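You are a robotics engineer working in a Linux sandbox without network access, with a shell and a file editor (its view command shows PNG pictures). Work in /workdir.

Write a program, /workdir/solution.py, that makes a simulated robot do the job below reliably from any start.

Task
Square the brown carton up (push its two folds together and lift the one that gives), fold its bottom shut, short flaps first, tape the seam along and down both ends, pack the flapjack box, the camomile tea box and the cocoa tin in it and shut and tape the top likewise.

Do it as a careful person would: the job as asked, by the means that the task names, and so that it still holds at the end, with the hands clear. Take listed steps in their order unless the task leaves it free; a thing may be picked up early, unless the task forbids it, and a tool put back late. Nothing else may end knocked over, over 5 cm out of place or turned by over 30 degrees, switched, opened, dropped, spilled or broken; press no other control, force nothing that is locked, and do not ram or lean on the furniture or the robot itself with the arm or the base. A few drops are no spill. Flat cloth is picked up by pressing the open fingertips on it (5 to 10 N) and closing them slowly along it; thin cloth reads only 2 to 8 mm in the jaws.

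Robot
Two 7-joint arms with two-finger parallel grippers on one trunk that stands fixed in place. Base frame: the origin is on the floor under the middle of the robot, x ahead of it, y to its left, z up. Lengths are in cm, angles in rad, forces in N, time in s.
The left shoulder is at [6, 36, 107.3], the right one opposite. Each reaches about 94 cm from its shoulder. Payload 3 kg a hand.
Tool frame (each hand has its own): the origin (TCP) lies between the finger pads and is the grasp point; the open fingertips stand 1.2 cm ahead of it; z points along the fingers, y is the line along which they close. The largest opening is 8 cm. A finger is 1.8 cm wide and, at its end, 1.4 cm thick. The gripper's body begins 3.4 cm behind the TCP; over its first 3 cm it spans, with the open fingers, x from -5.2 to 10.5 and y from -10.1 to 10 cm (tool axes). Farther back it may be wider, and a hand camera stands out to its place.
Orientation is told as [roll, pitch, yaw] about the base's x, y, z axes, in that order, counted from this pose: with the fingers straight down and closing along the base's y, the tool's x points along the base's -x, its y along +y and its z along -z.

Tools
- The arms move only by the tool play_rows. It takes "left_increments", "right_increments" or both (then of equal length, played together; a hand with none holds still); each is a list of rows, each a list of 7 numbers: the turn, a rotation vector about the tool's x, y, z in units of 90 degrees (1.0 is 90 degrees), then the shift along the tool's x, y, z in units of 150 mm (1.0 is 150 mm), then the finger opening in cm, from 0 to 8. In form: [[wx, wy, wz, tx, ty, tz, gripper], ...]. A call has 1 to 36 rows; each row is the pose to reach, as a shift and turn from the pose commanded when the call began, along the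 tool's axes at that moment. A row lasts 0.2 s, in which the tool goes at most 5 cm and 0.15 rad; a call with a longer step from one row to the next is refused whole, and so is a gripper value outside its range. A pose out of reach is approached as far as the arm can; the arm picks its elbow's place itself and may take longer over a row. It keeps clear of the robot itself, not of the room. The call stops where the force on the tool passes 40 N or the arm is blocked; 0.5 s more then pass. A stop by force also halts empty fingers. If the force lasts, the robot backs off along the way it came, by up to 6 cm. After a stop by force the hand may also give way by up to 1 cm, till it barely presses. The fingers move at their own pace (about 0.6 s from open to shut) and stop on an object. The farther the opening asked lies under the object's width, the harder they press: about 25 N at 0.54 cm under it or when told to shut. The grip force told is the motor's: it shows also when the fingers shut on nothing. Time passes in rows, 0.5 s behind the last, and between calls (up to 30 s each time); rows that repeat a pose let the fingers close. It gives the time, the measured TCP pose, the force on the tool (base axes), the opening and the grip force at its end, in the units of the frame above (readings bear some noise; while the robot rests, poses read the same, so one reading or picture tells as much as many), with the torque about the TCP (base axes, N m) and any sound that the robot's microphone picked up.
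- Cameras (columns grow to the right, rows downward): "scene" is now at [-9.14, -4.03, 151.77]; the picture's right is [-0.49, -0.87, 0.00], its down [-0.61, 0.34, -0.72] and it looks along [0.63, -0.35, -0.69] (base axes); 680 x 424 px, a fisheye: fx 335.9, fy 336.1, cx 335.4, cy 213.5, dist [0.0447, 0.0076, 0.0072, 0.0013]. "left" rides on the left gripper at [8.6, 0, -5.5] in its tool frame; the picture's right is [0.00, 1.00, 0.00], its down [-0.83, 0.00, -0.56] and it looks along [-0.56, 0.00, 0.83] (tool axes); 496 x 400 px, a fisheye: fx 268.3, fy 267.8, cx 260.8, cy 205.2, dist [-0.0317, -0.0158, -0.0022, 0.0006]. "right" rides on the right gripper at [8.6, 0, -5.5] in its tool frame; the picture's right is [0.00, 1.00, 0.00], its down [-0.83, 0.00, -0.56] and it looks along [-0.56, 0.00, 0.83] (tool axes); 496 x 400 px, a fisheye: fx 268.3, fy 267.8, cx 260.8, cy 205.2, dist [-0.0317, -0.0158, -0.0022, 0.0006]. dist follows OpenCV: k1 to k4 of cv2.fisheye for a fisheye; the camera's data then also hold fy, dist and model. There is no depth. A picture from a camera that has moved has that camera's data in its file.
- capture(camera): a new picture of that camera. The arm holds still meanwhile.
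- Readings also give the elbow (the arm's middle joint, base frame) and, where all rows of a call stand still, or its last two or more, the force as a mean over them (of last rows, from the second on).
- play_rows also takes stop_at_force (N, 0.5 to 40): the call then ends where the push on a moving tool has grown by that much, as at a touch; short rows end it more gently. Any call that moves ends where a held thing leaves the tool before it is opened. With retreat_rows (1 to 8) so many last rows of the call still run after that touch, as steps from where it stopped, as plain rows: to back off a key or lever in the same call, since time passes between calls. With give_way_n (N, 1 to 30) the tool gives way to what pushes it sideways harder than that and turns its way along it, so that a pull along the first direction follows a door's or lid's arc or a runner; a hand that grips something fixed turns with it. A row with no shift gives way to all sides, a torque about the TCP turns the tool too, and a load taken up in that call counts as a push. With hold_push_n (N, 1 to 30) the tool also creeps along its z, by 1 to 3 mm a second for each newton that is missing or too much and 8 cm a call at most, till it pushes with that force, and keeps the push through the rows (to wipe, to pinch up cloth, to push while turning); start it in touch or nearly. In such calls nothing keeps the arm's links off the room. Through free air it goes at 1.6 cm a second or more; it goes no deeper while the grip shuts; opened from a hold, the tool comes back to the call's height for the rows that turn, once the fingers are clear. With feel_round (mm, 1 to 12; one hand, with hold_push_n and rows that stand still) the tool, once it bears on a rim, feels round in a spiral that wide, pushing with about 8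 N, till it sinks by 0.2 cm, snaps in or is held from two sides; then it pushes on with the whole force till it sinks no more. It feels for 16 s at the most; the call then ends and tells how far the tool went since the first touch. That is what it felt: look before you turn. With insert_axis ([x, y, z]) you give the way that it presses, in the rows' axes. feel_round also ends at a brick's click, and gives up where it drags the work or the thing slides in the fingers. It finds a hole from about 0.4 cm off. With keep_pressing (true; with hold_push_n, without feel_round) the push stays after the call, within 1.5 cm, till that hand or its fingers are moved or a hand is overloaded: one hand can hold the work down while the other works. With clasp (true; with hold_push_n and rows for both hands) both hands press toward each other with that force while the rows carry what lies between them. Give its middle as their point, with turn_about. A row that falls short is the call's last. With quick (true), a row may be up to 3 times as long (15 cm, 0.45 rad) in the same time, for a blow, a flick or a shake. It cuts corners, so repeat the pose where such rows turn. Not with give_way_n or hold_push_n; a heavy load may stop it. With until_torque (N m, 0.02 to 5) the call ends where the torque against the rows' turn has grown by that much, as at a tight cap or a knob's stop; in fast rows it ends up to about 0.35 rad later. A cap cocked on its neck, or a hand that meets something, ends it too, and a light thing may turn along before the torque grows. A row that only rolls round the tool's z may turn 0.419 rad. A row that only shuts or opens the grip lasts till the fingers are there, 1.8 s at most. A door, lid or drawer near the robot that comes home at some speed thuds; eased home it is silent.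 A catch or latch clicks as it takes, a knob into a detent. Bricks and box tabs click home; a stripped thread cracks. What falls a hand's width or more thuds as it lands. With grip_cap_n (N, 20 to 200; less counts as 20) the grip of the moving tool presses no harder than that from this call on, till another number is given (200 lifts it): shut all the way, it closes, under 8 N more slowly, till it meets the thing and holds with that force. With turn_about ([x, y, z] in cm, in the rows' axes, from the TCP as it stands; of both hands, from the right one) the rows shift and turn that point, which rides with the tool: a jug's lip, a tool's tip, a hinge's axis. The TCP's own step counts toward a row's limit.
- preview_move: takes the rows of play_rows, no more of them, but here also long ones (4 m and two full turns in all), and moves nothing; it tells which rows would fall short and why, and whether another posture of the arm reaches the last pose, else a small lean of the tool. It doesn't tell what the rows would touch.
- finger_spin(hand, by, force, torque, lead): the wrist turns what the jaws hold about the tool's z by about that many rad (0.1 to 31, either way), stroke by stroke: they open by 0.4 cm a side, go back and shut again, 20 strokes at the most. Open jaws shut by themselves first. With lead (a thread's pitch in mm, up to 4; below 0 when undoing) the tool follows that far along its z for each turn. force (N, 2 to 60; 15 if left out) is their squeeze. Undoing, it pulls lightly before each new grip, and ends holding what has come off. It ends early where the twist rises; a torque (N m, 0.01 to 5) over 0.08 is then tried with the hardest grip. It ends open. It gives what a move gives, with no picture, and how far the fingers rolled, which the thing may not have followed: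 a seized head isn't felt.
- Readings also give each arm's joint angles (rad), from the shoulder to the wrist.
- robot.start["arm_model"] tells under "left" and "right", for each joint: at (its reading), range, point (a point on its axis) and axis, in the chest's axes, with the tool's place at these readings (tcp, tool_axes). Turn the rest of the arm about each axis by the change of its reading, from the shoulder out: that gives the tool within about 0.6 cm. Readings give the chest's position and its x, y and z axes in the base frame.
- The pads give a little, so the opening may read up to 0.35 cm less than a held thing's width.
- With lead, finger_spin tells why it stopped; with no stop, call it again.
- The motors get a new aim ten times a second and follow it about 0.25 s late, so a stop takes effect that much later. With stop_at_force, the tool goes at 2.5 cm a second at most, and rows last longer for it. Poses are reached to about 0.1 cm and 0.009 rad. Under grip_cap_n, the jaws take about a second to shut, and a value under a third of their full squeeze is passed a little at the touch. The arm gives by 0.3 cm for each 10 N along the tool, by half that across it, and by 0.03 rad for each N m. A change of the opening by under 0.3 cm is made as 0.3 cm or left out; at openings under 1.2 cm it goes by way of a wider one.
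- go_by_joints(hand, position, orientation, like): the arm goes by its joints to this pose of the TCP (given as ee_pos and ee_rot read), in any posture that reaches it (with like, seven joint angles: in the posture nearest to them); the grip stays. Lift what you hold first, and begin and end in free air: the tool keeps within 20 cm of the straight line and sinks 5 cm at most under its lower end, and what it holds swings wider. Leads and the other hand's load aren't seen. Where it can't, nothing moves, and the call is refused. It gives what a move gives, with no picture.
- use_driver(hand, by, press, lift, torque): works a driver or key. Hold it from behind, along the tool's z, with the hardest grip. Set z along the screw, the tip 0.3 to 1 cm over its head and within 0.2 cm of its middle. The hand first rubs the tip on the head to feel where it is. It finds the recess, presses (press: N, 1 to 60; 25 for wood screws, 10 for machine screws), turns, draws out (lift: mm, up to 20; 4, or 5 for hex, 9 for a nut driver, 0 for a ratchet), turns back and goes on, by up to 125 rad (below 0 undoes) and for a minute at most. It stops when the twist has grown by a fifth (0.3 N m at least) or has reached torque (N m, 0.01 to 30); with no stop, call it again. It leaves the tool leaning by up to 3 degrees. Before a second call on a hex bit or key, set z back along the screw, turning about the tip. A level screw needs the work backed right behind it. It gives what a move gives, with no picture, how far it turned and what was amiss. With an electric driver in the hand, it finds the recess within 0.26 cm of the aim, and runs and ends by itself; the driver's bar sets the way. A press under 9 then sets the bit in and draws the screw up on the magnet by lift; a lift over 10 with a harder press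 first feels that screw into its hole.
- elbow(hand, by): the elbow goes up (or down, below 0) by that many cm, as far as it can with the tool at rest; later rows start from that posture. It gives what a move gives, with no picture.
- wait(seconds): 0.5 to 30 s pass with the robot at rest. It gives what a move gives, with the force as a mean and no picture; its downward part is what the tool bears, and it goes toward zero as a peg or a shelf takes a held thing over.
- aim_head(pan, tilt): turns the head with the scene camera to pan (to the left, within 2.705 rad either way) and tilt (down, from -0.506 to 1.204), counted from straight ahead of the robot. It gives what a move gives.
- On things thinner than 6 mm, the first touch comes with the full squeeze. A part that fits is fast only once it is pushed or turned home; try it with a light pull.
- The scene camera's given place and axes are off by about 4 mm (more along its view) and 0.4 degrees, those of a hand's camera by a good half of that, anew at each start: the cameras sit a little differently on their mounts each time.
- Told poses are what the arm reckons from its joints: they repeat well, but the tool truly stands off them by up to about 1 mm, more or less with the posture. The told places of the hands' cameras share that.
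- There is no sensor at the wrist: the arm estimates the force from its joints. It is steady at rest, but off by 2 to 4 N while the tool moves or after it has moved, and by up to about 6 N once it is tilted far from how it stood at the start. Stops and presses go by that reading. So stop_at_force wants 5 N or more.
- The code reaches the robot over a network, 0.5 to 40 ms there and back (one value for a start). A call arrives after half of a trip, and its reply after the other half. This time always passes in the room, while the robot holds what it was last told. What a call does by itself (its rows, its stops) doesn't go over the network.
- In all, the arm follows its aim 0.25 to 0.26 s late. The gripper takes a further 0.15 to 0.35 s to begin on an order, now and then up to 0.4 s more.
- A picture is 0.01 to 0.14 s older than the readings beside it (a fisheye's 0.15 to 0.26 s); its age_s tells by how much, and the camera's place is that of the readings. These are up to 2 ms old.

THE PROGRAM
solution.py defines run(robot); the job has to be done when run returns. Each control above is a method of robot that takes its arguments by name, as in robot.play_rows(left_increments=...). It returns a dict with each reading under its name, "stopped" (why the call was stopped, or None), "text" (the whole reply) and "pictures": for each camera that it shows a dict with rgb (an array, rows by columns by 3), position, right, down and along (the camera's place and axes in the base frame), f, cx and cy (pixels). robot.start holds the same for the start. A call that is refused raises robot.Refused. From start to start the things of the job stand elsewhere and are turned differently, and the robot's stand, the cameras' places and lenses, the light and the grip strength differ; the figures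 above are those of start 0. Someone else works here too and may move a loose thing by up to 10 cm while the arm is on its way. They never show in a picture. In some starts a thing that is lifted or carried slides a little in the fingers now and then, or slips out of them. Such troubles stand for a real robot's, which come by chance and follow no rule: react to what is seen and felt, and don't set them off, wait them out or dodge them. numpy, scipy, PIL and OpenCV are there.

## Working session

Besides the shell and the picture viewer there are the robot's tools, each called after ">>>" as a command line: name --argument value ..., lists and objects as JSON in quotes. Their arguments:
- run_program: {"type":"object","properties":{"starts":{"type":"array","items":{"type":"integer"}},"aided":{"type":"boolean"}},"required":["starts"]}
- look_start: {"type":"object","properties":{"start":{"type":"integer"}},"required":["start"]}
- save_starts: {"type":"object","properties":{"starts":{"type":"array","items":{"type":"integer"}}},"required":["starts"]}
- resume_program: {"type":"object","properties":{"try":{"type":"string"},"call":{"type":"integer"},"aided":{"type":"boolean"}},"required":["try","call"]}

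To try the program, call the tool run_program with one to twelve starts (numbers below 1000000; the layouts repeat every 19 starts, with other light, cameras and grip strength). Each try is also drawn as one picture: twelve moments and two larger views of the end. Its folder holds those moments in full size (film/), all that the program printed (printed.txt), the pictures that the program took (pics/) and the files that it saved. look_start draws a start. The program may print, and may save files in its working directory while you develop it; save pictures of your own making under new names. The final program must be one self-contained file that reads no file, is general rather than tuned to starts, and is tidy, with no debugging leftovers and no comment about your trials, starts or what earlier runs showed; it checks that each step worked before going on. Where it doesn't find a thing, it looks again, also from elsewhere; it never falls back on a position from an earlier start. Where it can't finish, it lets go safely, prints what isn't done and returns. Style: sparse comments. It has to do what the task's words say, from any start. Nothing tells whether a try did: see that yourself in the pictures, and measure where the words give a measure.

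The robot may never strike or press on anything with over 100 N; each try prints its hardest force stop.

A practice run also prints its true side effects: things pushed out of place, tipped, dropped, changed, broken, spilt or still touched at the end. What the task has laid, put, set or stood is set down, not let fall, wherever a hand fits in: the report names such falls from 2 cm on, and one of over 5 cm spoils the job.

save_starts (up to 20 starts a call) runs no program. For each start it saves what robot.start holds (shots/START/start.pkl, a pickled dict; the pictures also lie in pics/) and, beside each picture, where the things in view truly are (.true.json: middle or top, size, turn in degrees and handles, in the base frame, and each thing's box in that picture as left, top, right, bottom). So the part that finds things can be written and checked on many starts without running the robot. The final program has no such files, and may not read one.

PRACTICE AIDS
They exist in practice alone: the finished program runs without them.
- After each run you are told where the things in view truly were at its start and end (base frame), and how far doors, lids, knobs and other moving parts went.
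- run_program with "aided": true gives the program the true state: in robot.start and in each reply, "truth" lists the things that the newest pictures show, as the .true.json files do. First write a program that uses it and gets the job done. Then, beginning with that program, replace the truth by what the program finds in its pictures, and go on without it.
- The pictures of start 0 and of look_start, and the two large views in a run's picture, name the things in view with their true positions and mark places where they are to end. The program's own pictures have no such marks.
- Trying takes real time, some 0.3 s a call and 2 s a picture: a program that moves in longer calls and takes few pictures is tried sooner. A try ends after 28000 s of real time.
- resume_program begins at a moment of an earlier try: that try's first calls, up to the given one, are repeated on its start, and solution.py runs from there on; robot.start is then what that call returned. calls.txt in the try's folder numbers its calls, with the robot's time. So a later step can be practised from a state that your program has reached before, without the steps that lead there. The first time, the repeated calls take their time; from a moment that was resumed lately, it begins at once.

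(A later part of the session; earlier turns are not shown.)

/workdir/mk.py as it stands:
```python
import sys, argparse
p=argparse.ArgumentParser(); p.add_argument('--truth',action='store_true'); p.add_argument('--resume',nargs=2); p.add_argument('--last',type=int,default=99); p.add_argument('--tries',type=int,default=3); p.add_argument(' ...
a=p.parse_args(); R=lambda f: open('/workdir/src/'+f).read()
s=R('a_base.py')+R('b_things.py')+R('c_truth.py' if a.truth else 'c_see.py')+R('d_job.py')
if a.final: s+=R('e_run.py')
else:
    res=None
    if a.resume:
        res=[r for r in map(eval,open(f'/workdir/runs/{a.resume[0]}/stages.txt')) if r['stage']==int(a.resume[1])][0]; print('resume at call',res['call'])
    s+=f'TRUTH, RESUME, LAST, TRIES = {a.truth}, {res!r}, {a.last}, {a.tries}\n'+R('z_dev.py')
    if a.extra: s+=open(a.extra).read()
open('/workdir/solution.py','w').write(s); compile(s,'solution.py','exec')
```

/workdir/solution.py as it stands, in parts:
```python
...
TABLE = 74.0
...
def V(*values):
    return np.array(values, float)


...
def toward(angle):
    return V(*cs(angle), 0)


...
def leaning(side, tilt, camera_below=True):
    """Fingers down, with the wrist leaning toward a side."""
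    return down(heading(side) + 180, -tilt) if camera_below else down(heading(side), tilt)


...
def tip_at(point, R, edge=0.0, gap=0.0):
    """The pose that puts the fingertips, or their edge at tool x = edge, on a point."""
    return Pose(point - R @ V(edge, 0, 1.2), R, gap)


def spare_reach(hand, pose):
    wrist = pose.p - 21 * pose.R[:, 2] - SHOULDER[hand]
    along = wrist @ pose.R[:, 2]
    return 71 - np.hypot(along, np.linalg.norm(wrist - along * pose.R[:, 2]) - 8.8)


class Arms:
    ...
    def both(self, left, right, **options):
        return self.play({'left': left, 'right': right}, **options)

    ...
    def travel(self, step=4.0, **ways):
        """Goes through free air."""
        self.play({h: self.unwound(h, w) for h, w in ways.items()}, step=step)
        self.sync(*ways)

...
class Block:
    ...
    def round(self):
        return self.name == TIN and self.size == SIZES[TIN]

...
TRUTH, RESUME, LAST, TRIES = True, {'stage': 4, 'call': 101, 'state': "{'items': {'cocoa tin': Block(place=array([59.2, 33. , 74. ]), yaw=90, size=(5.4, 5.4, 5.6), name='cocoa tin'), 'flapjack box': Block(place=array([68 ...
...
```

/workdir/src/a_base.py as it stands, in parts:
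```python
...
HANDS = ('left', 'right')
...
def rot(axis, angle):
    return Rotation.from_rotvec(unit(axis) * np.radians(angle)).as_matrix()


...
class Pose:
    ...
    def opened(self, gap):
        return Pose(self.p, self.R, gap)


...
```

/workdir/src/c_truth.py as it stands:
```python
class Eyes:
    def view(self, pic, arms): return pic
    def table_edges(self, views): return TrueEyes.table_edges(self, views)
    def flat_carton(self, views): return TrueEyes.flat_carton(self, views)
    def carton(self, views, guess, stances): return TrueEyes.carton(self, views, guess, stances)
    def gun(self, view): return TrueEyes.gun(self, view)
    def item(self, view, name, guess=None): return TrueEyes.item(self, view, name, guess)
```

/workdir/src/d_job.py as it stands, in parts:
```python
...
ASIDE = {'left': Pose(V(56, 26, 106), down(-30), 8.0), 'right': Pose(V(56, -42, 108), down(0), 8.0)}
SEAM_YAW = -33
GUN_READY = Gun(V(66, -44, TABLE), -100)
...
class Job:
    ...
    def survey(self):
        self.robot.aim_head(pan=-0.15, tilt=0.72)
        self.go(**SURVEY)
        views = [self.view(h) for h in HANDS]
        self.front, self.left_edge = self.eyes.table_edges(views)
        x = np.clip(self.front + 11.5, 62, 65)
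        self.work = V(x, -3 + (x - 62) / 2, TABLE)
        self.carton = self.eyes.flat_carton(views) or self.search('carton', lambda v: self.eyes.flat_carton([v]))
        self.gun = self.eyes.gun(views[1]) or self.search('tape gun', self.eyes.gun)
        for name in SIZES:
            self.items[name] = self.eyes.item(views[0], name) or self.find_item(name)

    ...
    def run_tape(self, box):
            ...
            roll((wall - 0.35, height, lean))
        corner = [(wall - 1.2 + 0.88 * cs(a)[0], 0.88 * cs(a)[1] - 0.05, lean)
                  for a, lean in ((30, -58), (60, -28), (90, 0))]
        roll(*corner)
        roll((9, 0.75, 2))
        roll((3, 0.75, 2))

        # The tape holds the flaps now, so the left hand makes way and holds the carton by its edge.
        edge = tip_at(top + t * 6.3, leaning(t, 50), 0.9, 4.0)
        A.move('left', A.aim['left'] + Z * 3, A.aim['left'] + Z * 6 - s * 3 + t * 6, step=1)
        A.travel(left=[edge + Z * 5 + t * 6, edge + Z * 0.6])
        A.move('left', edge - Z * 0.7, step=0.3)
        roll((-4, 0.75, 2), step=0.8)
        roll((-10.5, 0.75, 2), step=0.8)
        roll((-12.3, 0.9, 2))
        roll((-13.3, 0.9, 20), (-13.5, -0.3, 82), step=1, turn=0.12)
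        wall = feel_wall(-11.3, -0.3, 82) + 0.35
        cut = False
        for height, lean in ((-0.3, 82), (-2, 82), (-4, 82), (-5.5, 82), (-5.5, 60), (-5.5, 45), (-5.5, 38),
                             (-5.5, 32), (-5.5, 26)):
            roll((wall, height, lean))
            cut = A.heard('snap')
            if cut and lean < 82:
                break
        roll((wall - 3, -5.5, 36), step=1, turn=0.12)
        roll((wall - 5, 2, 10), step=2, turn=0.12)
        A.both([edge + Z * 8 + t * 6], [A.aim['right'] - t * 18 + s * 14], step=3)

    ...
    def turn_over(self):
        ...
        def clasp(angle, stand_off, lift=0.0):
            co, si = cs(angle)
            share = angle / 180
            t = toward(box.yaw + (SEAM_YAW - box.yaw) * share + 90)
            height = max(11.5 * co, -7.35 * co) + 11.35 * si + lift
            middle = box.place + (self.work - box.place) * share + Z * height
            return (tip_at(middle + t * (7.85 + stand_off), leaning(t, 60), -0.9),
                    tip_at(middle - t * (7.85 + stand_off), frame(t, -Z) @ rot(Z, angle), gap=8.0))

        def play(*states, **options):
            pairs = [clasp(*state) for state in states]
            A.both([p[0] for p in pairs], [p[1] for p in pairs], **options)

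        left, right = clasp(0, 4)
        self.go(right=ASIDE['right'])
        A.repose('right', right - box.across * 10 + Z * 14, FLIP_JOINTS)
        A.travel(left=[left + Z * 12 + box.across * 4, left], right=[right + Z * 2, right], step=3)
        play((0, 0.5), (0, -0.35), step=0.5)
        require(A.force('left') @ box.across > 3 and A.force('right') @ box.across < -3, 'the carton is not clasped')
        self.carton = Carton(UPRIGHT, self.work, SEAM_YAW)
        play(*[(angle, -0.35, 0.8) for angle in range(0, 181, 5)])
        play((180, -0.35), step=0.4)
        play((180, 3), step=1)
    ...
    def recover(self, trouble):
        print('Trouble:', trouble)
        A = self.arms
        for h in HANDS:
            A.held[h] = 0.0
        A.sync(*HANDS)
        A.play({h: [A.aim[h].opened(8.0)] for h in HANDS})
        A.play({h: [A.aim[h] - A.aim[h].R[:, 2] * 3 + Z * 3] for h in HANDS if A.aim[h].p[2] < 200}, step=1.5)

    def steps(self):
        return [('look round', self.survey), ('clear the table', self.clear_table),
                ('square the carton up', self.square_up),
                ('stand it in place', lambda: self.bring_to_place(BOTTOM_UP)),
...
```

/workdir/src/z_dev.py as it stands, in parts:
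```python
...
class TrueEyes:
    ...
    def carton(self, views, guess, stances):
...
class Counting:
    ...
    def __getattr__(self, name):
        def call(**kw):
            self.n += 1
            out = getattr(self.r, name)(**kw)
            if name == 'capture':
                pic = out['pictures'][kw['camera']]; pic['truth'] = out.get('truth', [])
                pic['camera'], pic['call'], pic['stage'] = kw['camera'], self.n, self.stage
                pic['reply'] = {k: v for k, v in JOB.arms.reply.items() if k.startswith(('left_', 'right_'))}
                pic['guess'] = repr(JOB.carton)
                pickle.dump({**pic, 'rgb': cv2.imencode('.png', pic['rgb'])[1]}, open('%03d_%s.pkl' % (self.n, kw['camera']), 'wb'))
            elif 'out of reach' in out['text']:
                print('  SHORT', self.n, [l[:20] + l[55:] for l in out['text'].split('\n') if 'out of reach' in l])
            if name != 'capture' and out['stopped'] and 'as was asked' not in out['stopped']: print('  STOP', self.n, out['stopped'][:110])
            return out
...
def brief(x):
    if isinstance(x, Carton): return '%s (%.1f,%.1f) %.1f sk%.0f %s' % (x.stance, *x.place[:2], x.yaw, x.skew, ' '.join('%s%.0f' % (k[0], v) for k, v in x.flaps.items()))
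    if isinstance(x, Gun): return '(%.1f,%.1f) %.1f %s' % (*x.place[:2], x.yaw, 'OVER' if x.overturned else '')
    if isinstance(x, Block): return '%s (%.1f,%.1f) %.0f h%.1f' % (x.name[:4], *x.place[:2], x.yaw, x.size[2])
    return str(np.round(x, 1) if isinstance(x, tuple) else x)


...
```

>>> resume_program --try "051_start0" --call 101 --aided true

```text
start 0: the program crashed; ended at 329 s after 73 calls; force stops 0; side effects: welcome gun is still touched; picture: runs/054_start0/film.png
truly, at the start (base frame, cm): brown carton middle [73.9, -19.0, 74.2], turned -99.0 degrees; flapjack box middle [78.9, 4.9, 76.1], turned 88.0 degrees; brown carton inside top [69.0, -18.3, 81.8], turned -99.0 degrees; camomile tea box middle [89.8, 18.7, 76.4], turned 162.0 degrees; cocoa tin middle [64.2, 3.4, 76.8], turned -133.0 degrees; brown carton back bottom flap middle [62.4, -32.4, 75.1], turned to 0.0 degrees (shut 90.0, open 0.0); brown carton front bottom flap middle [64.6, -17.6, 74.2], turned to 0.0 degrees (shut 90.0, open 0.0); brown carton left bottom flap middle [65.5, -14.2, 74.8], turned to 0.0 degrees (shut 90.0, open 0.0); brown carton back wall middle [71.6, -33.8, 75.1], turned to 178.0 degrees (shut 90.0, open 0.0); brown carton left wall middle [74.4, -15.5, 74.8], turned to 2.0 degrees (shut 90.0, open 0.0)
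truly, at the end (base frame, cm): brown carton middle [60.7, -7.0, 87.1], turned -41.0 degrees; flapjack box middle [68.8, 33.0, 76.1], turned 90.0 degrees; brown carton inside top [65.8, -1.3, 92.1], turned -41.0 degrees; camomile tea box middle [78.2, 33.0, 76.4], turned 90.0 degrees; cocoa tin middle [59.2, 33.0, 76.8], turned -162.0 degrees; brown carton back bottom flap middle [68.8, 1.2, 92.7], turned to 90.3 degrees (shut 90.0, open 0.0); brown carton back wall middle [71.3, 4.0, 87.1], turned to 92.6 degrees (shut 90.0, open 0.0); red tape gun middle [62.1, 0.6, 101.5], turned 145.0 degrees; brown carton left bottom flap middle [60.4, 3.3, 92.3], turned to 90.0 degrees (shut 90.0, open 0.0); brown carton right bottom flap middle [71.6, -6.3, 92.3], turned to 90.0 degrees (shut 90.0, open 0.0); brown carton front bottom flap middle [63.2, -4.2, 92.7], turned to 90.3 degrees (shut 90.0, open 0.0); brown carton left wall middle [57.6, 5.9, 87.1], turned to 87.4 degrees (shut 90.0, open 0.0); brown carton right wall middle [74.4, -8.9, 87.1], turned to 87.4 degrees (shut 90.0, open 0.0); brown carton back top flap middle [71.3, 4.0, 77.8], turned to 1.3 degrees (shut 90.0, open 0.0); brown carton left top flap middle [57.6, 5.9, 78.2], turned to 0.0 degrees (shut 90.0, open 0.0); brown carton right top flap middle [74.4, -8.9, 78.2], turned to -0.0 degrees (shut 90.0, open 0.0)
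truly, parts that move: brown carton back bottom flap turns from 90 (shut) to 0 (open) degrees: 0 at the start, -3.3 to 90.3 on the way, 90.3 at the end; brown carton front bottom flap turns from 90 (shut) to 0 (open) degrees: 0 at the start, -1.5 to 90.3 on the way, 90.3 at the end; brown carton left bottom flap turns from 90 (shut) to 0 (open) degrees: 0 at the start, 0 to 110.9 on the way, 90 at the end; brown carton back wall turns from 90 (shut) to 0 (open) degrees: 178 at the start, 92.3 to 178 on the way, 92.6 at the end; brown carton left wall turns from 90 (shut) to 0 (open) degrees: 2 at the start, 2 to 87.7 on the way, 87.4 at the end; brown carton right bottom flap turns from 90 (shut) to 0 (open) degrees: 52.6 at the start, 52.6 to 109.6 on the way, 90 at the end; brown carton right wall turns from 90 (shut) to 0 (open) degrees: 84.5 at the start, 84.5 to 87.7 on the way, 87.4 at the end; brown carton right top flap turns from 90 (shut) to 0 (open) degrees: -0 at the start, -0 to -0 on the way, -0 at the end
, 'seal:902', 'run_tape:877', 'travel:217'] [-0.3 -0.2 -3.1] [-0.8  2.   3.2] 4.0 2.19
Trouble: the left hand fell short
  SHORT 174 ['left hand out of rean: row 1 (row 1: the arm is stretched; short by 0.8 cm and 0.0 rad)']
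Traceback (most recent call last):
  File "solution.py", line 1162, in run
    step(); break
    ~~~~^^
  File "solution.py", line 1028, in <lambda>
    ('shut and tape the bottom', lambda: self.seal(BOTTOM_UP)),
                                         ~~~~~~~~~^^^^^^^^^^^
  File "solution.py", line 902, in seal
    self.run_tape(box)
    ~~~~~~~~~~~~~^^^^^
  File "solution.py", line 877, in run_tape
    A.travel(left=[edge + Z * 5 + t * 6, edge + Z * 0.6])
    ~~~~~~~~^^^^^^^^^^^^^^^^^^^^^^^^^^^^^^^^^^^^^^^^^^^^^
  File "solution.py", line 217, in travel
    self.play({h: self.unwound(h, w) for h, w in ways.items()}, step=step)
    ~~~~~~~~~^^^^^^^^^^^^^^^^^^^^^^^^^^^^^^^^^^^^^^^^^^^^^^^^^^^^^^^^^^^^^
  File "solution.py", line 183, in play
    require(np.linalg.norm(goal.p - got.p) < 1.5 and
    ~~~~~~~^^^^^^^^^^^^^^^^^^^^^^^^^^^^^^^^^^^^^^^^^
  File "solution.py", line 24, in require
    raise Trouble(complaint)
<run_path>.Trouble: the left hand fell short

During handling of the above exception, another exception occurred:

Traceback (most recent call last):
  File "solution.py", line 1166, in run
    job.recover(trouble)
    ~~~~~~~~~~~^^^^^^^^^
  File "solution.py", line 1022, in recover
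    A.play({h: [A.aim[h] - A.aim[h].R[:, 2] * 3 + Z * 3] for h in HANDS if A.aim[h].p[2] < 200}, step=1.5)
    ~~~~~~^^^^^^^^^^^^^^^^^^^^^^^^^^^^^^^^^^^^^^^^^^^^^^^^^^^^^^^^^^^^^^^^^^^^^^^^^^^^^^^^^^^^^^^^^^^^^^^^
  File "solution.py", line 183, in play
    require(np.linalg.norm(goal.p - got.p) < 1.5 and
    ~~~~~~~^^^^^^^^^^^^^^^^^^^^^^^^^^^^^^^^^^^^^^^^^
  File "solution.py", line 24, in require
    raise Trouble(complaint)
<run_path>.Trouble: the left hand fell short
```

```bash
cd /workdir && head -30 runs/054_start0/printed.txt | cut -c1-250; tail -22 runs/054_start0/calls.txt | cut -c1-160; grep -n "def tape" -A48 dev/h.py
```

```text
== 4 shut and tape the bottom 101
  104 carton bottom up (63.9,-2.2) -33.0 sk84 r-0 l-3 n0 f53 
  111 carton bottom up (64.0,-1.9) -35.0 sk87 r-0 l-1 n0 f94 
  120 carton bottom up (64.5,-1.3) -36.0 sk87 r-1 l-1 n95 f55 
  139 carton bottom up (66.0,-1.6) -42.0 sk88 r90 l90 n90 f90 
  143 gun (72.8,-57.9) 17.0  
  153 gun (66.3,-44.0) -100.0  
    14.0,-5.0,-70 d-0.08,-0.03 F0,-7 T-0.48 w2.21 L16 
    12.4,-5.0,-70 d0.31,0.11 F5,-5 T-0.65 w2.21 L22 
    12.4,-3.5,-74 d0.26,0.04 F6,-7 T-0.73 w2.21 L23 r
    12.4,-2.0,-78 d0.23,0.02 F8,-6 T-0.67 w2.21 L23 
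    12.4,-0.1,-82 d0.29,0.20 F5,-5 T-0.28 w2.21 L22 r
    11.5,0.8,0 d-0.04,0.21 F1,-4 T-0.49 w2.21 L23 
    9.0,0.8,2 d-0.40,0.59 F2,2 T-0.10 w2.21 L22 
    3.0,0.8,2 d-0.19,0.58 F1,2 T-0.06 w2.21 L22 rr
  SHORT 171 ['left hand out of rean: row 15 (row 15: the arm is stretched; short by 0.4 cm and 0.035 rad)']
  at 171 ['<lambda>:1028', 'seal:902', 'run_tape:877', 'travel:217'] [-0.3 -0.2 -3.1] [-0.8  2.   3.2] 4.0 2.19
Trouble: the left hand fell short
  SHORT 174 ['left hand out of rean: row 1 (row 1: the arm is stretched; short by 0.8 cm and 0.0 rad)']
Traceback (most recent call last):
  File "solution.py", line 1162, in run
    step(); break
    ~~~~^^
  File "solution.py", line 1028, in <lambda>
    ('shut and tape the bottom', lambda: self.seal(BOTTOM_UP)),
                                         ~~~~~~~~~^^^^^^^^^^^
  File "solution.py", line 902, in seal
    self.run_tape(box)
    ~~~~~~~~~~~~~^^^^^
  File "solution.py", line 877, in run_tape
153 281.2 s capture
154 282.4 s play_rows
155 283.6 s play_rows
156 284.7 s play_rows
157 287.4 s play_rows
158 291.7 s play_rows
159 293.8 s play_rows
160 297.6 s play_rows
161 298.3 s play_rows
162 299.0 s play_rows
163 299.9 s play_rows
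164 300.8 s play_rows
165 301.8 s play_rows
166 309.5 s play_rows
167 314.2 s play_rows
168 316.1 s play_rows
169 319.0 s play_rows
170 321.7 s play_rows
171 326.1 s play_rows
172 326.1 s capture
173 328.6 s play_rows
174 329.3 s play_rows
143:def tape(A,M,s,top,far):
144-    t=np.cross(Z,s)
145-    def G(x,z,l,step=0.5,**kw):
146-        held=A.p['left'],A.R['left']
147-        st=A.move('right',*gp(M+s*x+Z*(top-74+z),t,l),step=step,turn=0.06 if step<1 else 0.12,**kw)
148-        F=A.force('right'); T=rot(Y,BETA)@A.ori('right').T@np.array(A.last['right_torque'])
149-        q=roller_at(A)-M
150-        print('%.1f %.1f %d:'%(x,z,l),'F%.0f,%.0f T%.2f w%.2f q%.2f,%.2f L%.0f,%.0f %s'%(F@s,F[2],T[2],A.width('right'),q@s,q[2]+74-top,A.force('left')@s,A.force('left')[2],heard(A)),'stop' if st else '')
151-        if st: A.sync('left'); A.move('left',*held)
152-        return q@s,q[2]+74-top
153-    P=M+s*15+Z*(top-74-1); q,Rg=gp(P,t,-30)
154-    A.via('right',[(q-t*22+Z*3,gp(P,t,0)[1]),(q-t*10,Rg),(q,)],step=3,turn=0.1); show(A,'ready','right')
155-    if A.width('right')<1: return False
156-    G(14,*far[0],2)
157-    x,z=G(11.8,*far[0],0.1,stop_at_force=5)
158-    w=x-1.2; x-=0.35
159-    for z,l in far: G(x,z,l)
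160-    for a,l in ((30,-58),(60,-28),(90,0)): G(w+0.88*cs(a)[0],0.88*cs(a)[1]+0.05,l)
161-    z=0.93
162-    G(7,z,2); G(3,z,2); show(A,'mid')
163-    A.via('left',[(A.p['left']+Z*2.5,),(A.p['left']+Z*6-s*3+t*6,)],step=1)
164-    R=tool(t,50,True); q=M+t*6.3+Z*(top-74)-R@V(0.9,0,1.2)
165-    A.via('left',[(q+Z*5+t*6,R,4.0),(q+Z*0.5,)]); A.move('left',q-Z*0.6,step=0.3)
166-    G(-4,z,2,.8); G(-10.5,z,2,.8); G(-12.3,z,2); G(-13.3,z,20,1); G(-13.5,-0.3,82,1)
167-    x,_=G(-11.8,-0.3,82,0.1,stop_at_force=5); x+=0.35
168-    G(x,-0.3,82); G(x,-2,82); G(x,-4,82); G(x,-5.5,82)
169-    for l in (60,45,38,32,26):
170-        G(x,-5.5,l)
171-        if 'S' in heard(A): break
172-    G(x-3,-5.5,36,1); G(x-5,2,10,2)
173-    A.both([(A.p['left']+Z*8+t*6,)],[(A.p['right']-t*18+s*14,)],step=3)
174-    return True
```

View /workdir/runs/054_start0/film.png

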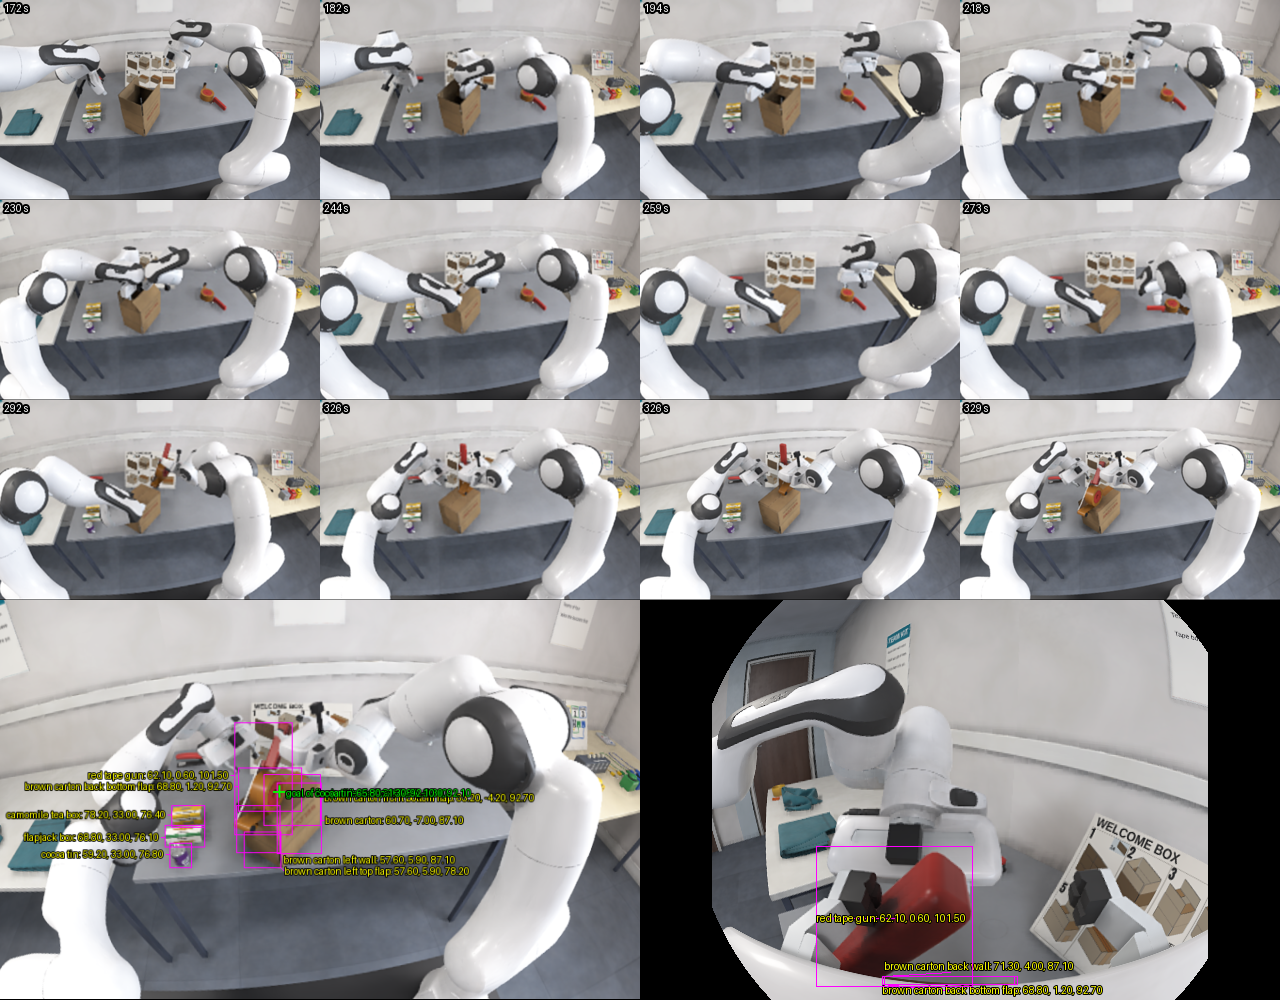

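```bash
cd /workdir && python - <<'E'
s=open('src/z_dev.py').read()
s=s.replace("""            if name != 'capture' and out['stopped']""","""            if name == 'play_rows' and TRACE[0] <= self.n <= TRACE[1]:
                self.n += 1; c = TrueEyes.carton(None, [self.r.capture(camera='scene')], None, None)
                print('   T', self.n, [f.name + ':%d' % f.lineno for f in traceback.extract_stack() if f.name not in ('move', 'play', 'both', 'call', 'travel')][-1], brief(c), V(*out['left_contact_force']), V(*out['right_contact_force']))
            if name != 'capture' and out['stopped']""")
open('src/z_dev.py','w').write(s)
s=open('mk.py').read()
s=s.replace("p.add_argument('--extra')","p.add_argument('--extra'); p.add_argument('--trace',nargs=2,type=int,default=[0,0])")
s=s.replace("TRUTH, RESUME, LAST, TRIES = {a.truth},","TRACE, TRUTH, RESUME, LAST, TRIES = {a.trace}, {a.truth},")
open('mk.py','w').write(s)
s=open('src/d_job.py').read()
s=s.replace("""        x = np.clip(self.front + 11.5, 62, 65)
        self.work = V(x, -3 + (x - 62) / 2, TABLE)
""","""        self.work = V(max(self.front + 9.5, 62), -3, TABLE)
""")
s=s.replace("""        edge = tip_at(top + t * 6.3, leaning(t, 50), 0.9, 4.0)
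""","""        edges = [tip_at(top + t * 6.3 - s * swing / 10, leaning(toward(box.yaw + 90 + swing), 48), 0.9, 4.0)
                 for swing in (0, 8, 16, 24)]
        edge = next((e for e in edges if spare_reach('left', e + t * 3) > 1.5), edges[-1])
""")
s=s.replace("A.travel(left=[edge + Z * 5 + t * 6, edge + Z * 0.6])","A.travel(left=[edge + Z * 5 + t * 3 - s * 3, edge + Z * 0.6])")
s=s.replace("A.both([edge + Z * 8 + t * 6], ","A.both([edge + Z * 8 + t * 3 - s * 3], ")
open('src/d_job.py','w').write(s)
E
python mk.py --truth --resume 051_start0 4 --tries 1 --trace 121 156; cat > /tmp/t.py <<'E'
exec(open('/workdir/solution.py').read())
for M,yaw in (((66,-1.6),-42),((64,-2.5),-39),((62,-3),-33)):
    s,t=toward(yaw),toward(yaw+90); top=V(*M,92.87)
    print([round(spare_reach('left',tip_at(top + t * 6.3 - s * swing / 10, leaning(toward(yaw + 90 + swing), 48), 0.9, 4.0)),1) for swing in (0,8,16,24)], spare_reach('left',tip_at(top + t * 6.3, leaning(t, 50), 0.9, 4.0)))
E
python /tmp/t.py
```

```text
resume at call 101
[np.float64(1.4), np.float64(4.5), np.float64(7.5), np.float64(10.5)] 1.1759806881227206
[np.float64(4.3), np.float64(7.4), np.float64(10.4), np.float64(13.4)] 4.085965970801311
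[np.float64(8.5), np.float64(11.6), np.float64(14.6), np.float64(17.6)] 8.313897468409607
```

```bash
cd /workdir && sed -i "s/spare_reach('left', e + t \* 3) > 1.5/spare_reach('left', e) > 5/" src/d_job.py && python mk.py --truth --resume 051_start0 4 --tries 1 --trace 121 152
```

```text
resume at call 101
```

>>> resume_program --try "051_start0" --call 101 --aided true

```text
start 0: the program crashed; ended at 398 s after 122 calls; force stops 0; side effects: none; picture: runs/055_start0/film.png
truly, at the start (base frame, cm): brown carton middle [73.9, -19.0, 74.2], turned -99.0 degrees; flapjack box middle [78.9, 4.9, 76.1], turned 88.0 degrees; brown carton inside top [69.0, -18.3, 81.8], turned -99.0 degrees; camomile tea box middle [89.8, 18.7, 76.4], turned 162.0 degrees; cocoa tin middle [64.2, 3.4, 76.8], turned -133.0 degrees; brown carton back bottom flap middle [62.4, -32.4, 75.1], turned to 0.0 degrees (shut 90.0, open 0.0); brown carton front bottom flap middle [64.6, -17.6, 74.2], turned to 0.0 degrees (shut 90.0, open 0.0); brown carton left bottom flap middle [65.5, -14.2, 74.8], turned to 0.0 degrees (shut 90.0, open 0.0); brown carton back wall middle [71.6, -33.8, 75.1], turned to 178.0 degrees (shut 90.0, open 0.0); brown carton left wall middle [74.4, -15.5, 74.8], turned to 2.0 degrees (shut 90.0, open 0.0)
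truly, at the end (base frame, cm): brown carton middle [60.3, -8.1, 87.1], turned -41.0 degrees; flapjack box middle [68.8, 33.0, 76.1], turned 90.0 degrees; brown carton inside top [65.3, -2.3, 92.1], turned -41.0 degrees; camomile tea box middle [78.2, 33.0, 76.4], turned 90.0 degrees; cocoa tin middle [59.2, 33.0, 76.8], turned -162.0 degrees; brown carton front top flap middle [60.3, -8.1, 77.8], turned to 0.4 degrees (shut 90.0, open 0.0); brown carton front bottom flap middle [62.8, -5.2, 92.7], turned to 90.2 degrees (shut 90.0, open 0.0); brown carton back bottom flap middle [68.4, 0.2, 92.7], turned to 90.2 degrees (shut 90.0, open 0.0); brown carton back wall middle [70.9, 3.1, 87.1], turned to 92.6 degrees (shut 90.0, open 0.0); brown carton left bottom flap middle [59.9, 2.2, 92.3], turned to 89.9 degrees (shut 90.0, open 0.0); brown carton left wall middle [57.1, 4.8, 87.1], turned to 87.4 degrees (shut 90.0, open 0.0); brown carton left top flap middle [57.1, 4.8, 78.2], turned to 0.0 degrees (shut 90.0, open 0.0); brown carton right top flap middle [74.0, -9.9, 78.2], turned to -0.0 degrees (shut 90.0, open 0.0); brown carton back top flap middle [70.8, 3.0, 77.8], turned to 0.4 degrees (shut 90.0, open 0.0); red tape gun middle [66.8, -48.5, 76.9], turned -101.0 degrees; carton leaflet middle [108.2, -12.4, 87.3], turned -102.0 degrees
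truly, parts that move: brown carton back bottom flap turns from 90 (shut) to 0 (open) degrees: 0 at the start, -3.3 to 90.3 on the way, 90.2 at the end; brown carton front bottom flap turns from 90 (shut) to 0 (open) degrees: 0 at the start, -1.6 to 90.3 on the way, 90.2 at the end; brown carton left bottom flap turns from 90 (shut) to 0 (open) degrees: 0 at the start, 0 to 111.2 on the way, 89.9 at the end; brown carton back wall turns from 90 (shut) to 0 (open) degrees: 178 at the start, 92.5 to 178 on the way, 92.6 at the end; brown carton left wall turns from 90 (shut) to 0 (open) degrees: 2 at the start, 2 to 87.5 on the way, 87.4 at the end; brown carton right bottom flap turns from 90 (shut) to 0 (open) degrees: 52.6 at the start, 52.6 to 110.1 on the way, 89.9 at the end; brown carton right wall turns from 90 (shut) to 0 (open) degrees: 84.5 at the start, 84.5 to 87.5 on the way, 87.4 at the end; brown carton right top flap turns from 90 (shut) to 0 (open) degrees: -0 at the start, -0 to -0 on the way, -0 at the end
n bottom up (65.6,-2.5) -41.0 sk87 r90 l90 n90 f90 
  SHORT 220 ['left hand out of rean: row 9 (row 9: the arm is stretched; short by 2.6 cm and 0.122 rad)']
  at 220 ['turn_over:931', 'travel:217', 'play:183', 'require:24'] [-1.4 -1.2 -3.4] [-0.7  3.6  0.6] 0.0 8.0
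Trouble: the left hand fell short
  SHORT 223 ['left hand out of rean: row 1 (row 1: the arm is stretched; short by 0.6 cm and 0.0 rad)']
Traceback (most recent call last):
  File "solution.py", line 1166, in run
    step(); break
    ~~~~^^
  File "solution.py", line 931, in turn_over
    A.travel(left=[left + Z * 12 + box.across * 4, left], right=[right + Z * 2, right], step=3)
    ~~~~~~~~^^^^^^^^^^^^^^^^^^^^^^^^^^^^^^^^^^^^^^^^^^^^^^^^^^^^^^^^^^^^^^^^^^^^^^^^^^^^^^^^^^^
  File "solution.py", line 217, in travel
    self.play({h: self.unwound(h, w) for h, w in ways.items()}, step=step)
    ~~~~~~~~~^^^^^^^^^^^^^^^^^^^^^^^^^^^^^^^^^^^^^^^^^^^^^^^^^^^^^^^^^^^^^
  File "solution.py", line 183, in play
    require(np.linalg.norm(goal.p - got.p) < 1.5 and
    ~~~~~~~^^^^^^^^^^^^^^^^^^^^^^^^^^^^^^^^^^^^^^^^^
  File "solution.py", line 24, in require
    raise Trouble(complaint)
<run_path>.Trouble: the left hand fell short

During handling of the above exception, another exception occurred:

Traceback (most recent call last):
  File "solution.py", line 1170, in run
    job.recover(trouble)
    ~~~~~~~~~~~^^^^^^^^^
  File "solution.py", line 1023, in recover
    A.play({h: [A.aim[h] - A.aim[h].R[:, 2] * 3 + Z * 3] for h in HANDS if A.aim[h].p[2] < 200}, step=1.5)
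    ~~~~~~^^^^^^^^^^^^^^^^^^^^^^^^^^^^^^^^^^^^^^^^^^^^^^^^^^^^^^^^^^^^^^^^^^^^^^^^^^^^^^^^^^^^^^^^^^^^^^^^
  File "solution.py", line 183, in play
    require(np.linalg.norm(goal.p - got.p) < 1.5 and
    ~~~~~~~^^^^^^^^^^^^^^^^^^^^^^^^^^^^^^^^^^^^^^^^^
  File "solution.py", line 24, in require
    raise Trouble(complaint)
<run_path>.Trouble: the left hand fell short
```

```bash
cd /workdir && grep -v '^  File\|^    [~^A-Za-z(]' runs/055_start0/printed.txt | head -62 | cut -c1-150; python dev/v.py 2 1 055:$(ls runs/055_start0/*_left.pkl | tail -1 | sed 's/.*\///;s/_.*//') $(ls runs/055_start0/*_right.pkl | tail -1 | sed 's/.*\///;s/_.*//')
```

```text
== 4 shut and tape the bottom 101
  104 carton bottom up (63.9,-2.2) -33.0 sk84 r-0 l-3 n0 f53 
  111 carton bottom up (64.0,-1.9) -35.0 sk87 r-0 l-1 n0 f91 
  120 carton bottom up (64.2,-1.5) -37.0 sk87 r-1 l-1 n90 f55 
   T 122 go:406 bottom up (64.2,-1.5) -37.0 sk87 r-1 l-1 n90 f55 [ 1.1 -1.6 -0.7] [-0.4  0.4 -0.9]
   T 124 fold_long_flaps:762 bottom up (65.2,-2.3) -38.0 sk87 r-1 l-1 n88 f88 [ 0.7 -0.5  2. ] [-0.1 -0.1 -1.1]
   T 126 fold_long_flaps:763 bottom up (65.2,-2.3) -38.0 sk87 r-1 l-1 n111 f103 [-3.1  0.3 12.2] [ 0.   0.  -1.2]
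   T 128 go:406 bottom up (65.2,-2.3) -38.0 sk87 r-1 l-1 n111 f103 [-2.7 -0.3 12.1] [0.7 2.3 1.3]
   T 130 press_edge:755 bottom up (65.2,-2.3) -38.0 sk87 r-1 l-1 n111 f103 [-1.1 -0.6 11.2] [-0.5  3.7 13.4]
   T 132 press_edge:756 bottom up (65.2,-2.2) -38.0 sk87 r42 l-1 n111 f103 [-0.7 -0.1 10.8] [0.3 0.6 7.3]
   T 134 fold_long_flaps:765 bottom up (65.2,-2.3) -38.0 sk87 r43 l-1 n89 f84 [-1.1 -0.7 -1.5] [0.7 0.9 6.3]
   T 136 fold_long_flaps:766 bottom up (65.2,-2.3) -38.0 sk87 r43 l-1 n89 f84 [ 1.7 -0.4 -1.9] [1.1 0.1 5.5]
   T 138 fold_long_flaps:769 bottom up (65.3,-2.2) -38.0 sk87 r65 l-1 n89 f87 [ 1.4 -0.5 -1.4] [1.6 0.4 5.4]
   T 140 go:406 bottom up (65.2,-2.2) -38.0 sk87 r66 l-1 n89 f87 [ 1.1 -1.1 -0.7] [0.1 0.8 3.1]
   T 142 press_edge:755 bottom up (65.2,-2.2) -38.0 sk87 r66 l-1 n89 f87 [-0.3 -1.5  9.6] [1.2 1.  2. ]
   T 144 press_edge:756 bottom up (65.2,-2.2) -38.0 sk87 r67 l55 n89 f89 [-0.6  1.3  5.2] [0.8 0.4 2.2]
   T 146 fold_long_flaps:771 bottom up (65.0,-2.5) -39.0 sk87 r89 l55 n90 f90 [-1.2 -1.8  5.8] [3.4 1.8 5.2]
   T 148 fold_long_flaps:772 bottom up (65.0,-2.5) -39.0 sk87 r90 l89 n90 f90 [-1.1  0.4  2.4] [1.5 0.5 4.8]
   T 150 fold_long_flaps:773 bottom up (65.3,-2.2) -42.0 sk88 r90 l89 n90 f90 [-0.9 -1.3  2.7] [1.7 0.9 4.4]
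   T 152 fold_long_flaps:774 bottom up (65.3,-2.2) -42.0 sk88 r90 l90 n90 f90 [-3.4  0.  18.6] [2.1 0.6 3.4]
  155 carton bottom up (65.4,-2.1) -42.0 sk88 r90 l90 n90 f90 
  159 gun (72.8,-57.9) 17.0  
  169 gun (66.2,-44.0) -100.0  
    14.0,-5.0,-70 d-0.02,-0.28 F0,-6 T-0.51 w2.21 L18 
    12.3,-5.0,-70 d0.32,-0.02 F9,-5 T-0.53 w2.21 L24 
    12.3,-3.5,-74 d0.32,-0.23 F8,-6 T-0.81 w2.21 L24 
    12.3,-2.0,-78 d0.34,-0.03 F9,-5 T-0.60 w2.21 L24 r
    12.3,-0.1,-82 d0.34,0.02 F9,-4 T-0.46 w2.21 L23 
    11.5,0.8,0 d-0.06,0.19 F2,-2 T-0.46 w2.21 L23 
    9.0,0.8,2 d-0.32,0.54 F3,1 T-0.14 w2.21 L22 
    3.0,0.8,2 d-0.33,0.52 F2,3 T-0.07 w2.19 L23 rr
    -4.0,0.8,2 d-0.32,0.55 F1,4 T-0.10 w2.19 L13 rr
    -10.5,0.8,2 d-0.37,0.53 F1,2 T-0.09 w2.19 L13 r
    -12.3,0.9,2 d-0.17,0.16 F-0,-6 T-0.23 w2.19 L13 
    -13.5,-0.3,82 d-0.11,0.08 F-1,-6 T0.24 w2.30 L13 
    -12.0,-0.3,82 d-0.29,0.05 F-5,-6 T0.54 w2.30 L12 
    -12.0,-2.0,82 d-0.21,0.09 F-5,-5 T0.30 w2.30 L12 r
    -12.0,-4.0,82 d-0.18,0.04 F-5,-3 T0.51 w2.30 L13 r
    -12.0,-5.5,82 d-0.15,0.05 F-5,-4 T0.41 w2.30 L12 
    -12.0,-5.5,60 d0.10,0.21 F-2,-7 T0.19 w2.30 L12 
    -12.0,-5.5,45 d0.07,0.24 F-0,-5 T0.21 w2.30 L12 
    -12.0,-5.5,38 d0.01,0.21 F-2,-5 T0.09 w2.30 L12 
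    -12.0,-5.5,32 d-0.44,0.24 F-8,-1 T0.46 w2.30 L11 S
    -15.0,-5.5,36 d0.09,0.17 F1,-6 T0.09 w2.23 L12 
    -17.0,2.0,10 d0.12,0.16 F-1,-7 T-0.05 w2.19 L13 
  214 carton bottom up (65.6,-2.5) -41.0 sk87 r90 l90 n90 f90 
== 5 turn the carton over 214
  217 carton bottom up (65.6,-2.5) -41.0 sk87 r90 l90 n90 f90 
  SHORT 220 ['left hand out of rean: row 9 (row 9: the arm is stretched; short by 2.6 cm and 0.122 rad)']
  at 220 ['turn_over:931', 'travel:217', 'play:183', 'require:24'] [-1.4 -1.2 -3.4] [-0.7  3.6  0.6] 0.0 8.0
Trouble: the left hand fell short
  SHORT 223 ['left hand out of rean: row 1 (row 1: the arm is stretched; short by 0.6 cm and 0.0 rad)']
Traceback (most recent call last):
<run_path>.Trouble: the left hand fell short

During handling of the above exception, another exception occurred:

Traceback (most recent call last):
```

View /tmp/a.png

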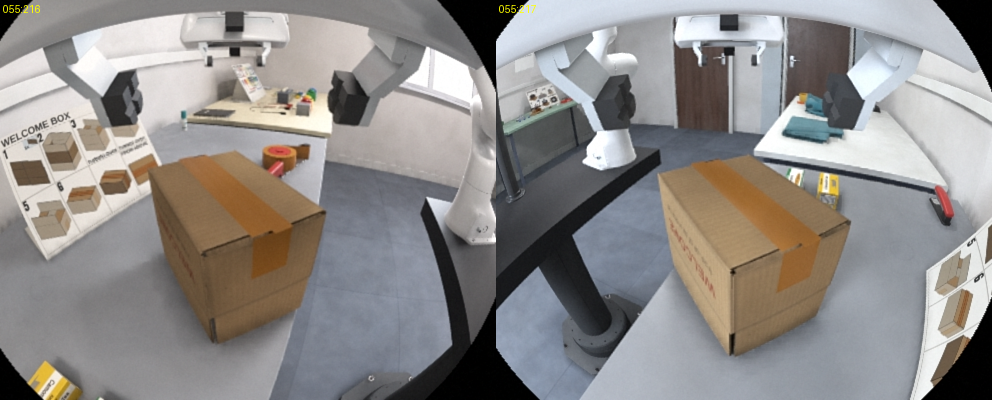

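```bash
cd /workdir && python - <<'E'
s=open('src/d_job.py').read()
s=s.replace("SEAM_YAW = -33","SEAM_YAW = -28")
s=s.replace("""            return (tip_at(middle + t * (7.85 + stand_off), leaning(t, 60), -0.9),
""","""            pivot = leaning(rot(Z, 12 * (1 - share) * (box.yaw < SEAM_YAW - 4)) @ t, 60)
            return (tip_at(middle + t * (7.85 + stand_off), pivot, -0.9),
""")
s=s.replace("""        left, right = clasp(0, 4)
""","""        left, right = clasp(0, 2.5)
""")
s=s.replace("A.travel(left=[left + Z * 12 + box.across * 4, left], right=[right + Z * 2, right], step=3)","A.travel(left=[left + Z * 12, left], right=[right + Z * 2 - box.across * 2, right], step=3)")
s=s.replace("""        A.play({h: [A.aim[h].opened(8.0)] for h in HANDS})
        A.play({h: [A.aim[h] - A.aim[h].R[:, 2] * 3 + Z * 3] for h in HANDS if A.aim[h].p[2] < 200}, step=1.5)
""","""        try:
            A.play({h: [A.aim[h].opened(8.0)] for h in HANDS})
            A.play({h: [A.aim[h] - A.aim[h].R[:, 2] * 3 + Z * 3] for h in HANDS}, step=1.5)
        except Trouble:
            pass
""")
open('src/d_job.py','w').write(s)
E
python mk.py --truth --tries 1
```

```text
(no output)
```

>>> run_program --starts '[0]' --aided true

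```text
start 0: the program ran to its end; ended at 603 s after 314 calls; force stops 1, the hardest at 40 N; side effects: none; picture: runs/056_start0/film.png
truly, at the start (base frame, cm): brown carton middle [73.9, -19.0, 74.2], turned -99.0 degrees; flapjack box middle [78.9, 4.9, 76.1], turned 88.0 degrees; brown carton inside top [69.0, -18.3, 81.8], turned -99.0 degrees; camomile tea box middle [89.8, 18.7, 76.4], turned 162.0 degrees; cocoa tin middle [64.2, 3.4, 76.8], turned -133.0 degrees; brown carton back bottom flap middle [62.4, -32.4, 75.1], turned to 0.0 degrees (shut 90.0, open 0.0); brown carton front bottom flap middle [64.6, -17.6, 74.2], turned to 0.0 degrees (shut 90.0, open 0.0); brown carton left bottom flap middle [65.5, -14.2, 74.8], turned to 0.0 degrees (shut 90.0, open 0.0); brown carton back wall middle [71.6, -33.8, 75.1], turned to 178.0 degrees (shut 90.0, open 0.0); brown carton left wall middle [74.4, -15.5, 74.8], turned to 2.0 degrees (shut 90.0, open 0.0)
truly, at the end (base frame, cm): brown carton middle [59.0, -9.9, 79.7], turned 153.0 degrees; camomile tea box middle [62.3, -3.0, 80.9], turned 63.0 degrees; brown carton back top flap middle [65.4, 4.1, 89.1], turned to -0.4 degrees (shut 90.0, open 0.0); brown carton right top flap middle [55.3, 0.8, 86.7], turned to 61.8 degrees (shut 90.0, open 0.0); brown carton left top flap middle [68.7, -6.4, 85.0], turned to 88.0 degrees (shut 90.0, open 0.0); brown carton front top flap middle [59.2, -9.5, 89.1], turned to 6.8 degrees (shut 90.0, open 0.0); brown carton back wall middle [65.4, 4.1, 79.7], turned to 92.6 degrees (shut 90.0, open 0.0); brown carton right wall middle [52.3, 2.2, 79.7], turned to 87.4 degrees (shut 90.0, open 0.0); brown carton left wall middle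 [72.2, -8.0, 79.7], turned to 87.4 degrees (shut 90.0, open 0.0); carton leaflet middle [108.2, -12.4, 87.3], turned -102.0 degrees
truly, parts that move: brown carton back bottom flap turns from 90 (shut) to 0 (open) degrees: 0 at the start, -3.4 to 90.3 on the way, 90 at the end; brown carton front bottom flap turns from 90 (shut) to 0 (open) degrees: 0 at the start, -1.4 to 90.3 on the way, 90 at the end; brown carton left bottom flap turns from 90 (shut) to 0 (open) degrees: 0 at the start, 0 to 111.2 on the way, 89.7 at the end; brown carton back wall turns from 90 (shut) to 0 (open) degrees: 178 at the start, 88.7 to 178 on the way, 92.6 at the end; brown carton left wall turns from 90 (shut) to 0 (open) degrees: 2 at the start, 2 to 91.3 on the way, 87.4 at the end; brown carton back top flap turns from 90 (shut) to 0 (open) degrees: 0 at the start, -111.5 to 21.7 on the way, -0.4 at the end; stapler arm turns from 0 (shut) to 9 (open) degrees: -0 at the start, -0 to -0 on the way, -0 at the end; brown carton left top flap turns from 90 (shut) to 0 (open) degrees: 0 at the start, 0 to 111.7 on the way, 88 at the end
0 f95 
  131 carton bottom up (62.6,-2.1) -31.0 sk87 r-1 l-1 n90 f54 
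  150 carton bottom up (64.2,-2.5) -38.0 sk88 r90 l90 n90 f90 
  154 gun (72.8,-57.9) 17.0  
  164 gun (66.3,-44.0) -100.0  
    14.0,-5.0,-70 d-0.06,-0.25 F-1,-6 T-0.30 w2.21 L16 
    12.3,-5.0,-70 d0.22,0.04 F7,-5 T-0.60 w2.21 L22 r
    12.3,-3.5,-74 d0.21,0.05 F5,-5 T-0.80 w2.21 L20 r
    12.3,-2.0,-78 d0.20,0.09 F7,-5 T-0.63 w2.21 L21 
    12.3,-0.1,-82 d0.23,-0.00 F6,-6 T-0.59 w2.21 L20 r
    11.5,0.8,0 d-0.14,0.26 F1,-3 T-0.36 w2.21 L21 
    9.0,0.8,2 d-0.19,0.57 F1,2 T0.03 w2.21 L20 
    3.0,0.8,2 d-0.20,0.57 F-0,3 T-0.22 w2.19 L20 rr
    -4.0,0.8,2 d-0.19,0.56 F2,3 T-0.15 w2.19 L11 r
    -10.5,0.8,2 d-0.27,0.57 F1,6 T0.16 w2.19 L11 rr
    -12.3,0.9,2 d-0.13,0.35 F0,-5 T-0.05 w2.19 L11 
    -13.5,-0.3,82 d-0.18,0.29 F-1,-4 T0.09 w2.30 L12 
    -11.5,-0.3,82 d-0.34,-0.01 F-4,-5 T0.18 w2.30 L11 
    -11.5,-2.0,82 d-0.34,0.06 F-3,-3 T0.28 w2.30 L11 r
    -11.5,-4.0,82 d-0.34,0.05 F-3,-3 T0.47 w2.30 L11 r
    -11.5,-5.5,82 d-0.35,-0.01 F-5,-4 T0.48 w2.30 L11 
    -11.5,-5.5,60 d0.01,0.12 F-2,-7 T0.36 w2.30 L11 
    -11.5,-5.5,45 d-0.01,0.07 F-1,-6 T0.31 w2.30 L12 
    -11.5,-5.5,38 d-0.12,0.19 F-5,-6 T0.46 w2.30 L11 S
    -14.5,-5.5,36 d-0.03,0.08 F-1,-4 T0.25 w2.28 L11 
    -16.5,2.0,10 d0.15,0.02 F-0,-6 T0.00 w2.19 L12 
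  207 carton bottom up (64.8,-3.0) -36.0 sk87 r90 l90 n90 f90 
== 5 turn the carton over 207
  210 carton bottom up (64.8,-3.0) -36.0 sk87 r90 l90 n90 f90 
== 6 open its top 220
  223 carton upright (62.1,-3.0) -28.0 sk87 r-1 l1 n-0 f0 
  229 carton upright (62.1,-3.0) -28.0 sk87 r-58 l-56 n-0 f0 
== 7 pack the three things 229
  232 carton upright (62.1,-3.0) -28.0 sk87 r-58 l-56 n-0 f0 
  235 item coco (59.1,33.0) -163 h5.6 
  248 carton upright (62.1,-3.0) -28.0 sk87 r-58 l-56 n-0 f0 
  251 item flap (68.6,32.9) 90 h4.2 
  263 carton upright (62.1,-3.0) -28.0 sk87 r-58 l-56 n1 f0 
  266 item camo (78.2,33.0) 90 h4.8 
== 8 raise the top flaps 275
  278 carton upright (62.1,-3.0) -28.0 sk87 r-58 l-56 n1 f0 
  284 carton upright (62.1,-3.0) -28.0 sk87 r-1 l-0 n1 f0 
== 9 shut and tape the top 284
  287 carton upright (62.1,-3.0) -28.0 sk87 r-1 l-0 n1 f0 
  296 carton upright (62.2,-2.9) -28.0 sk87 r-1 l-0 n1 f56 
  305 carton upright (62.2,-2.9) -27.0 sk87 r-1 l-0 n56 f56 
  at 311 ['<lambda>:1036', 'seal:900', 'fold_long_flaps:764', 'press_edge:757'] [ 0.2 -1.5  9.8] [-0.4 -2.2  1.1] 7.98 0.0
Trouble: the fingers slid off the right flap
FAILED shut and tape the top
```

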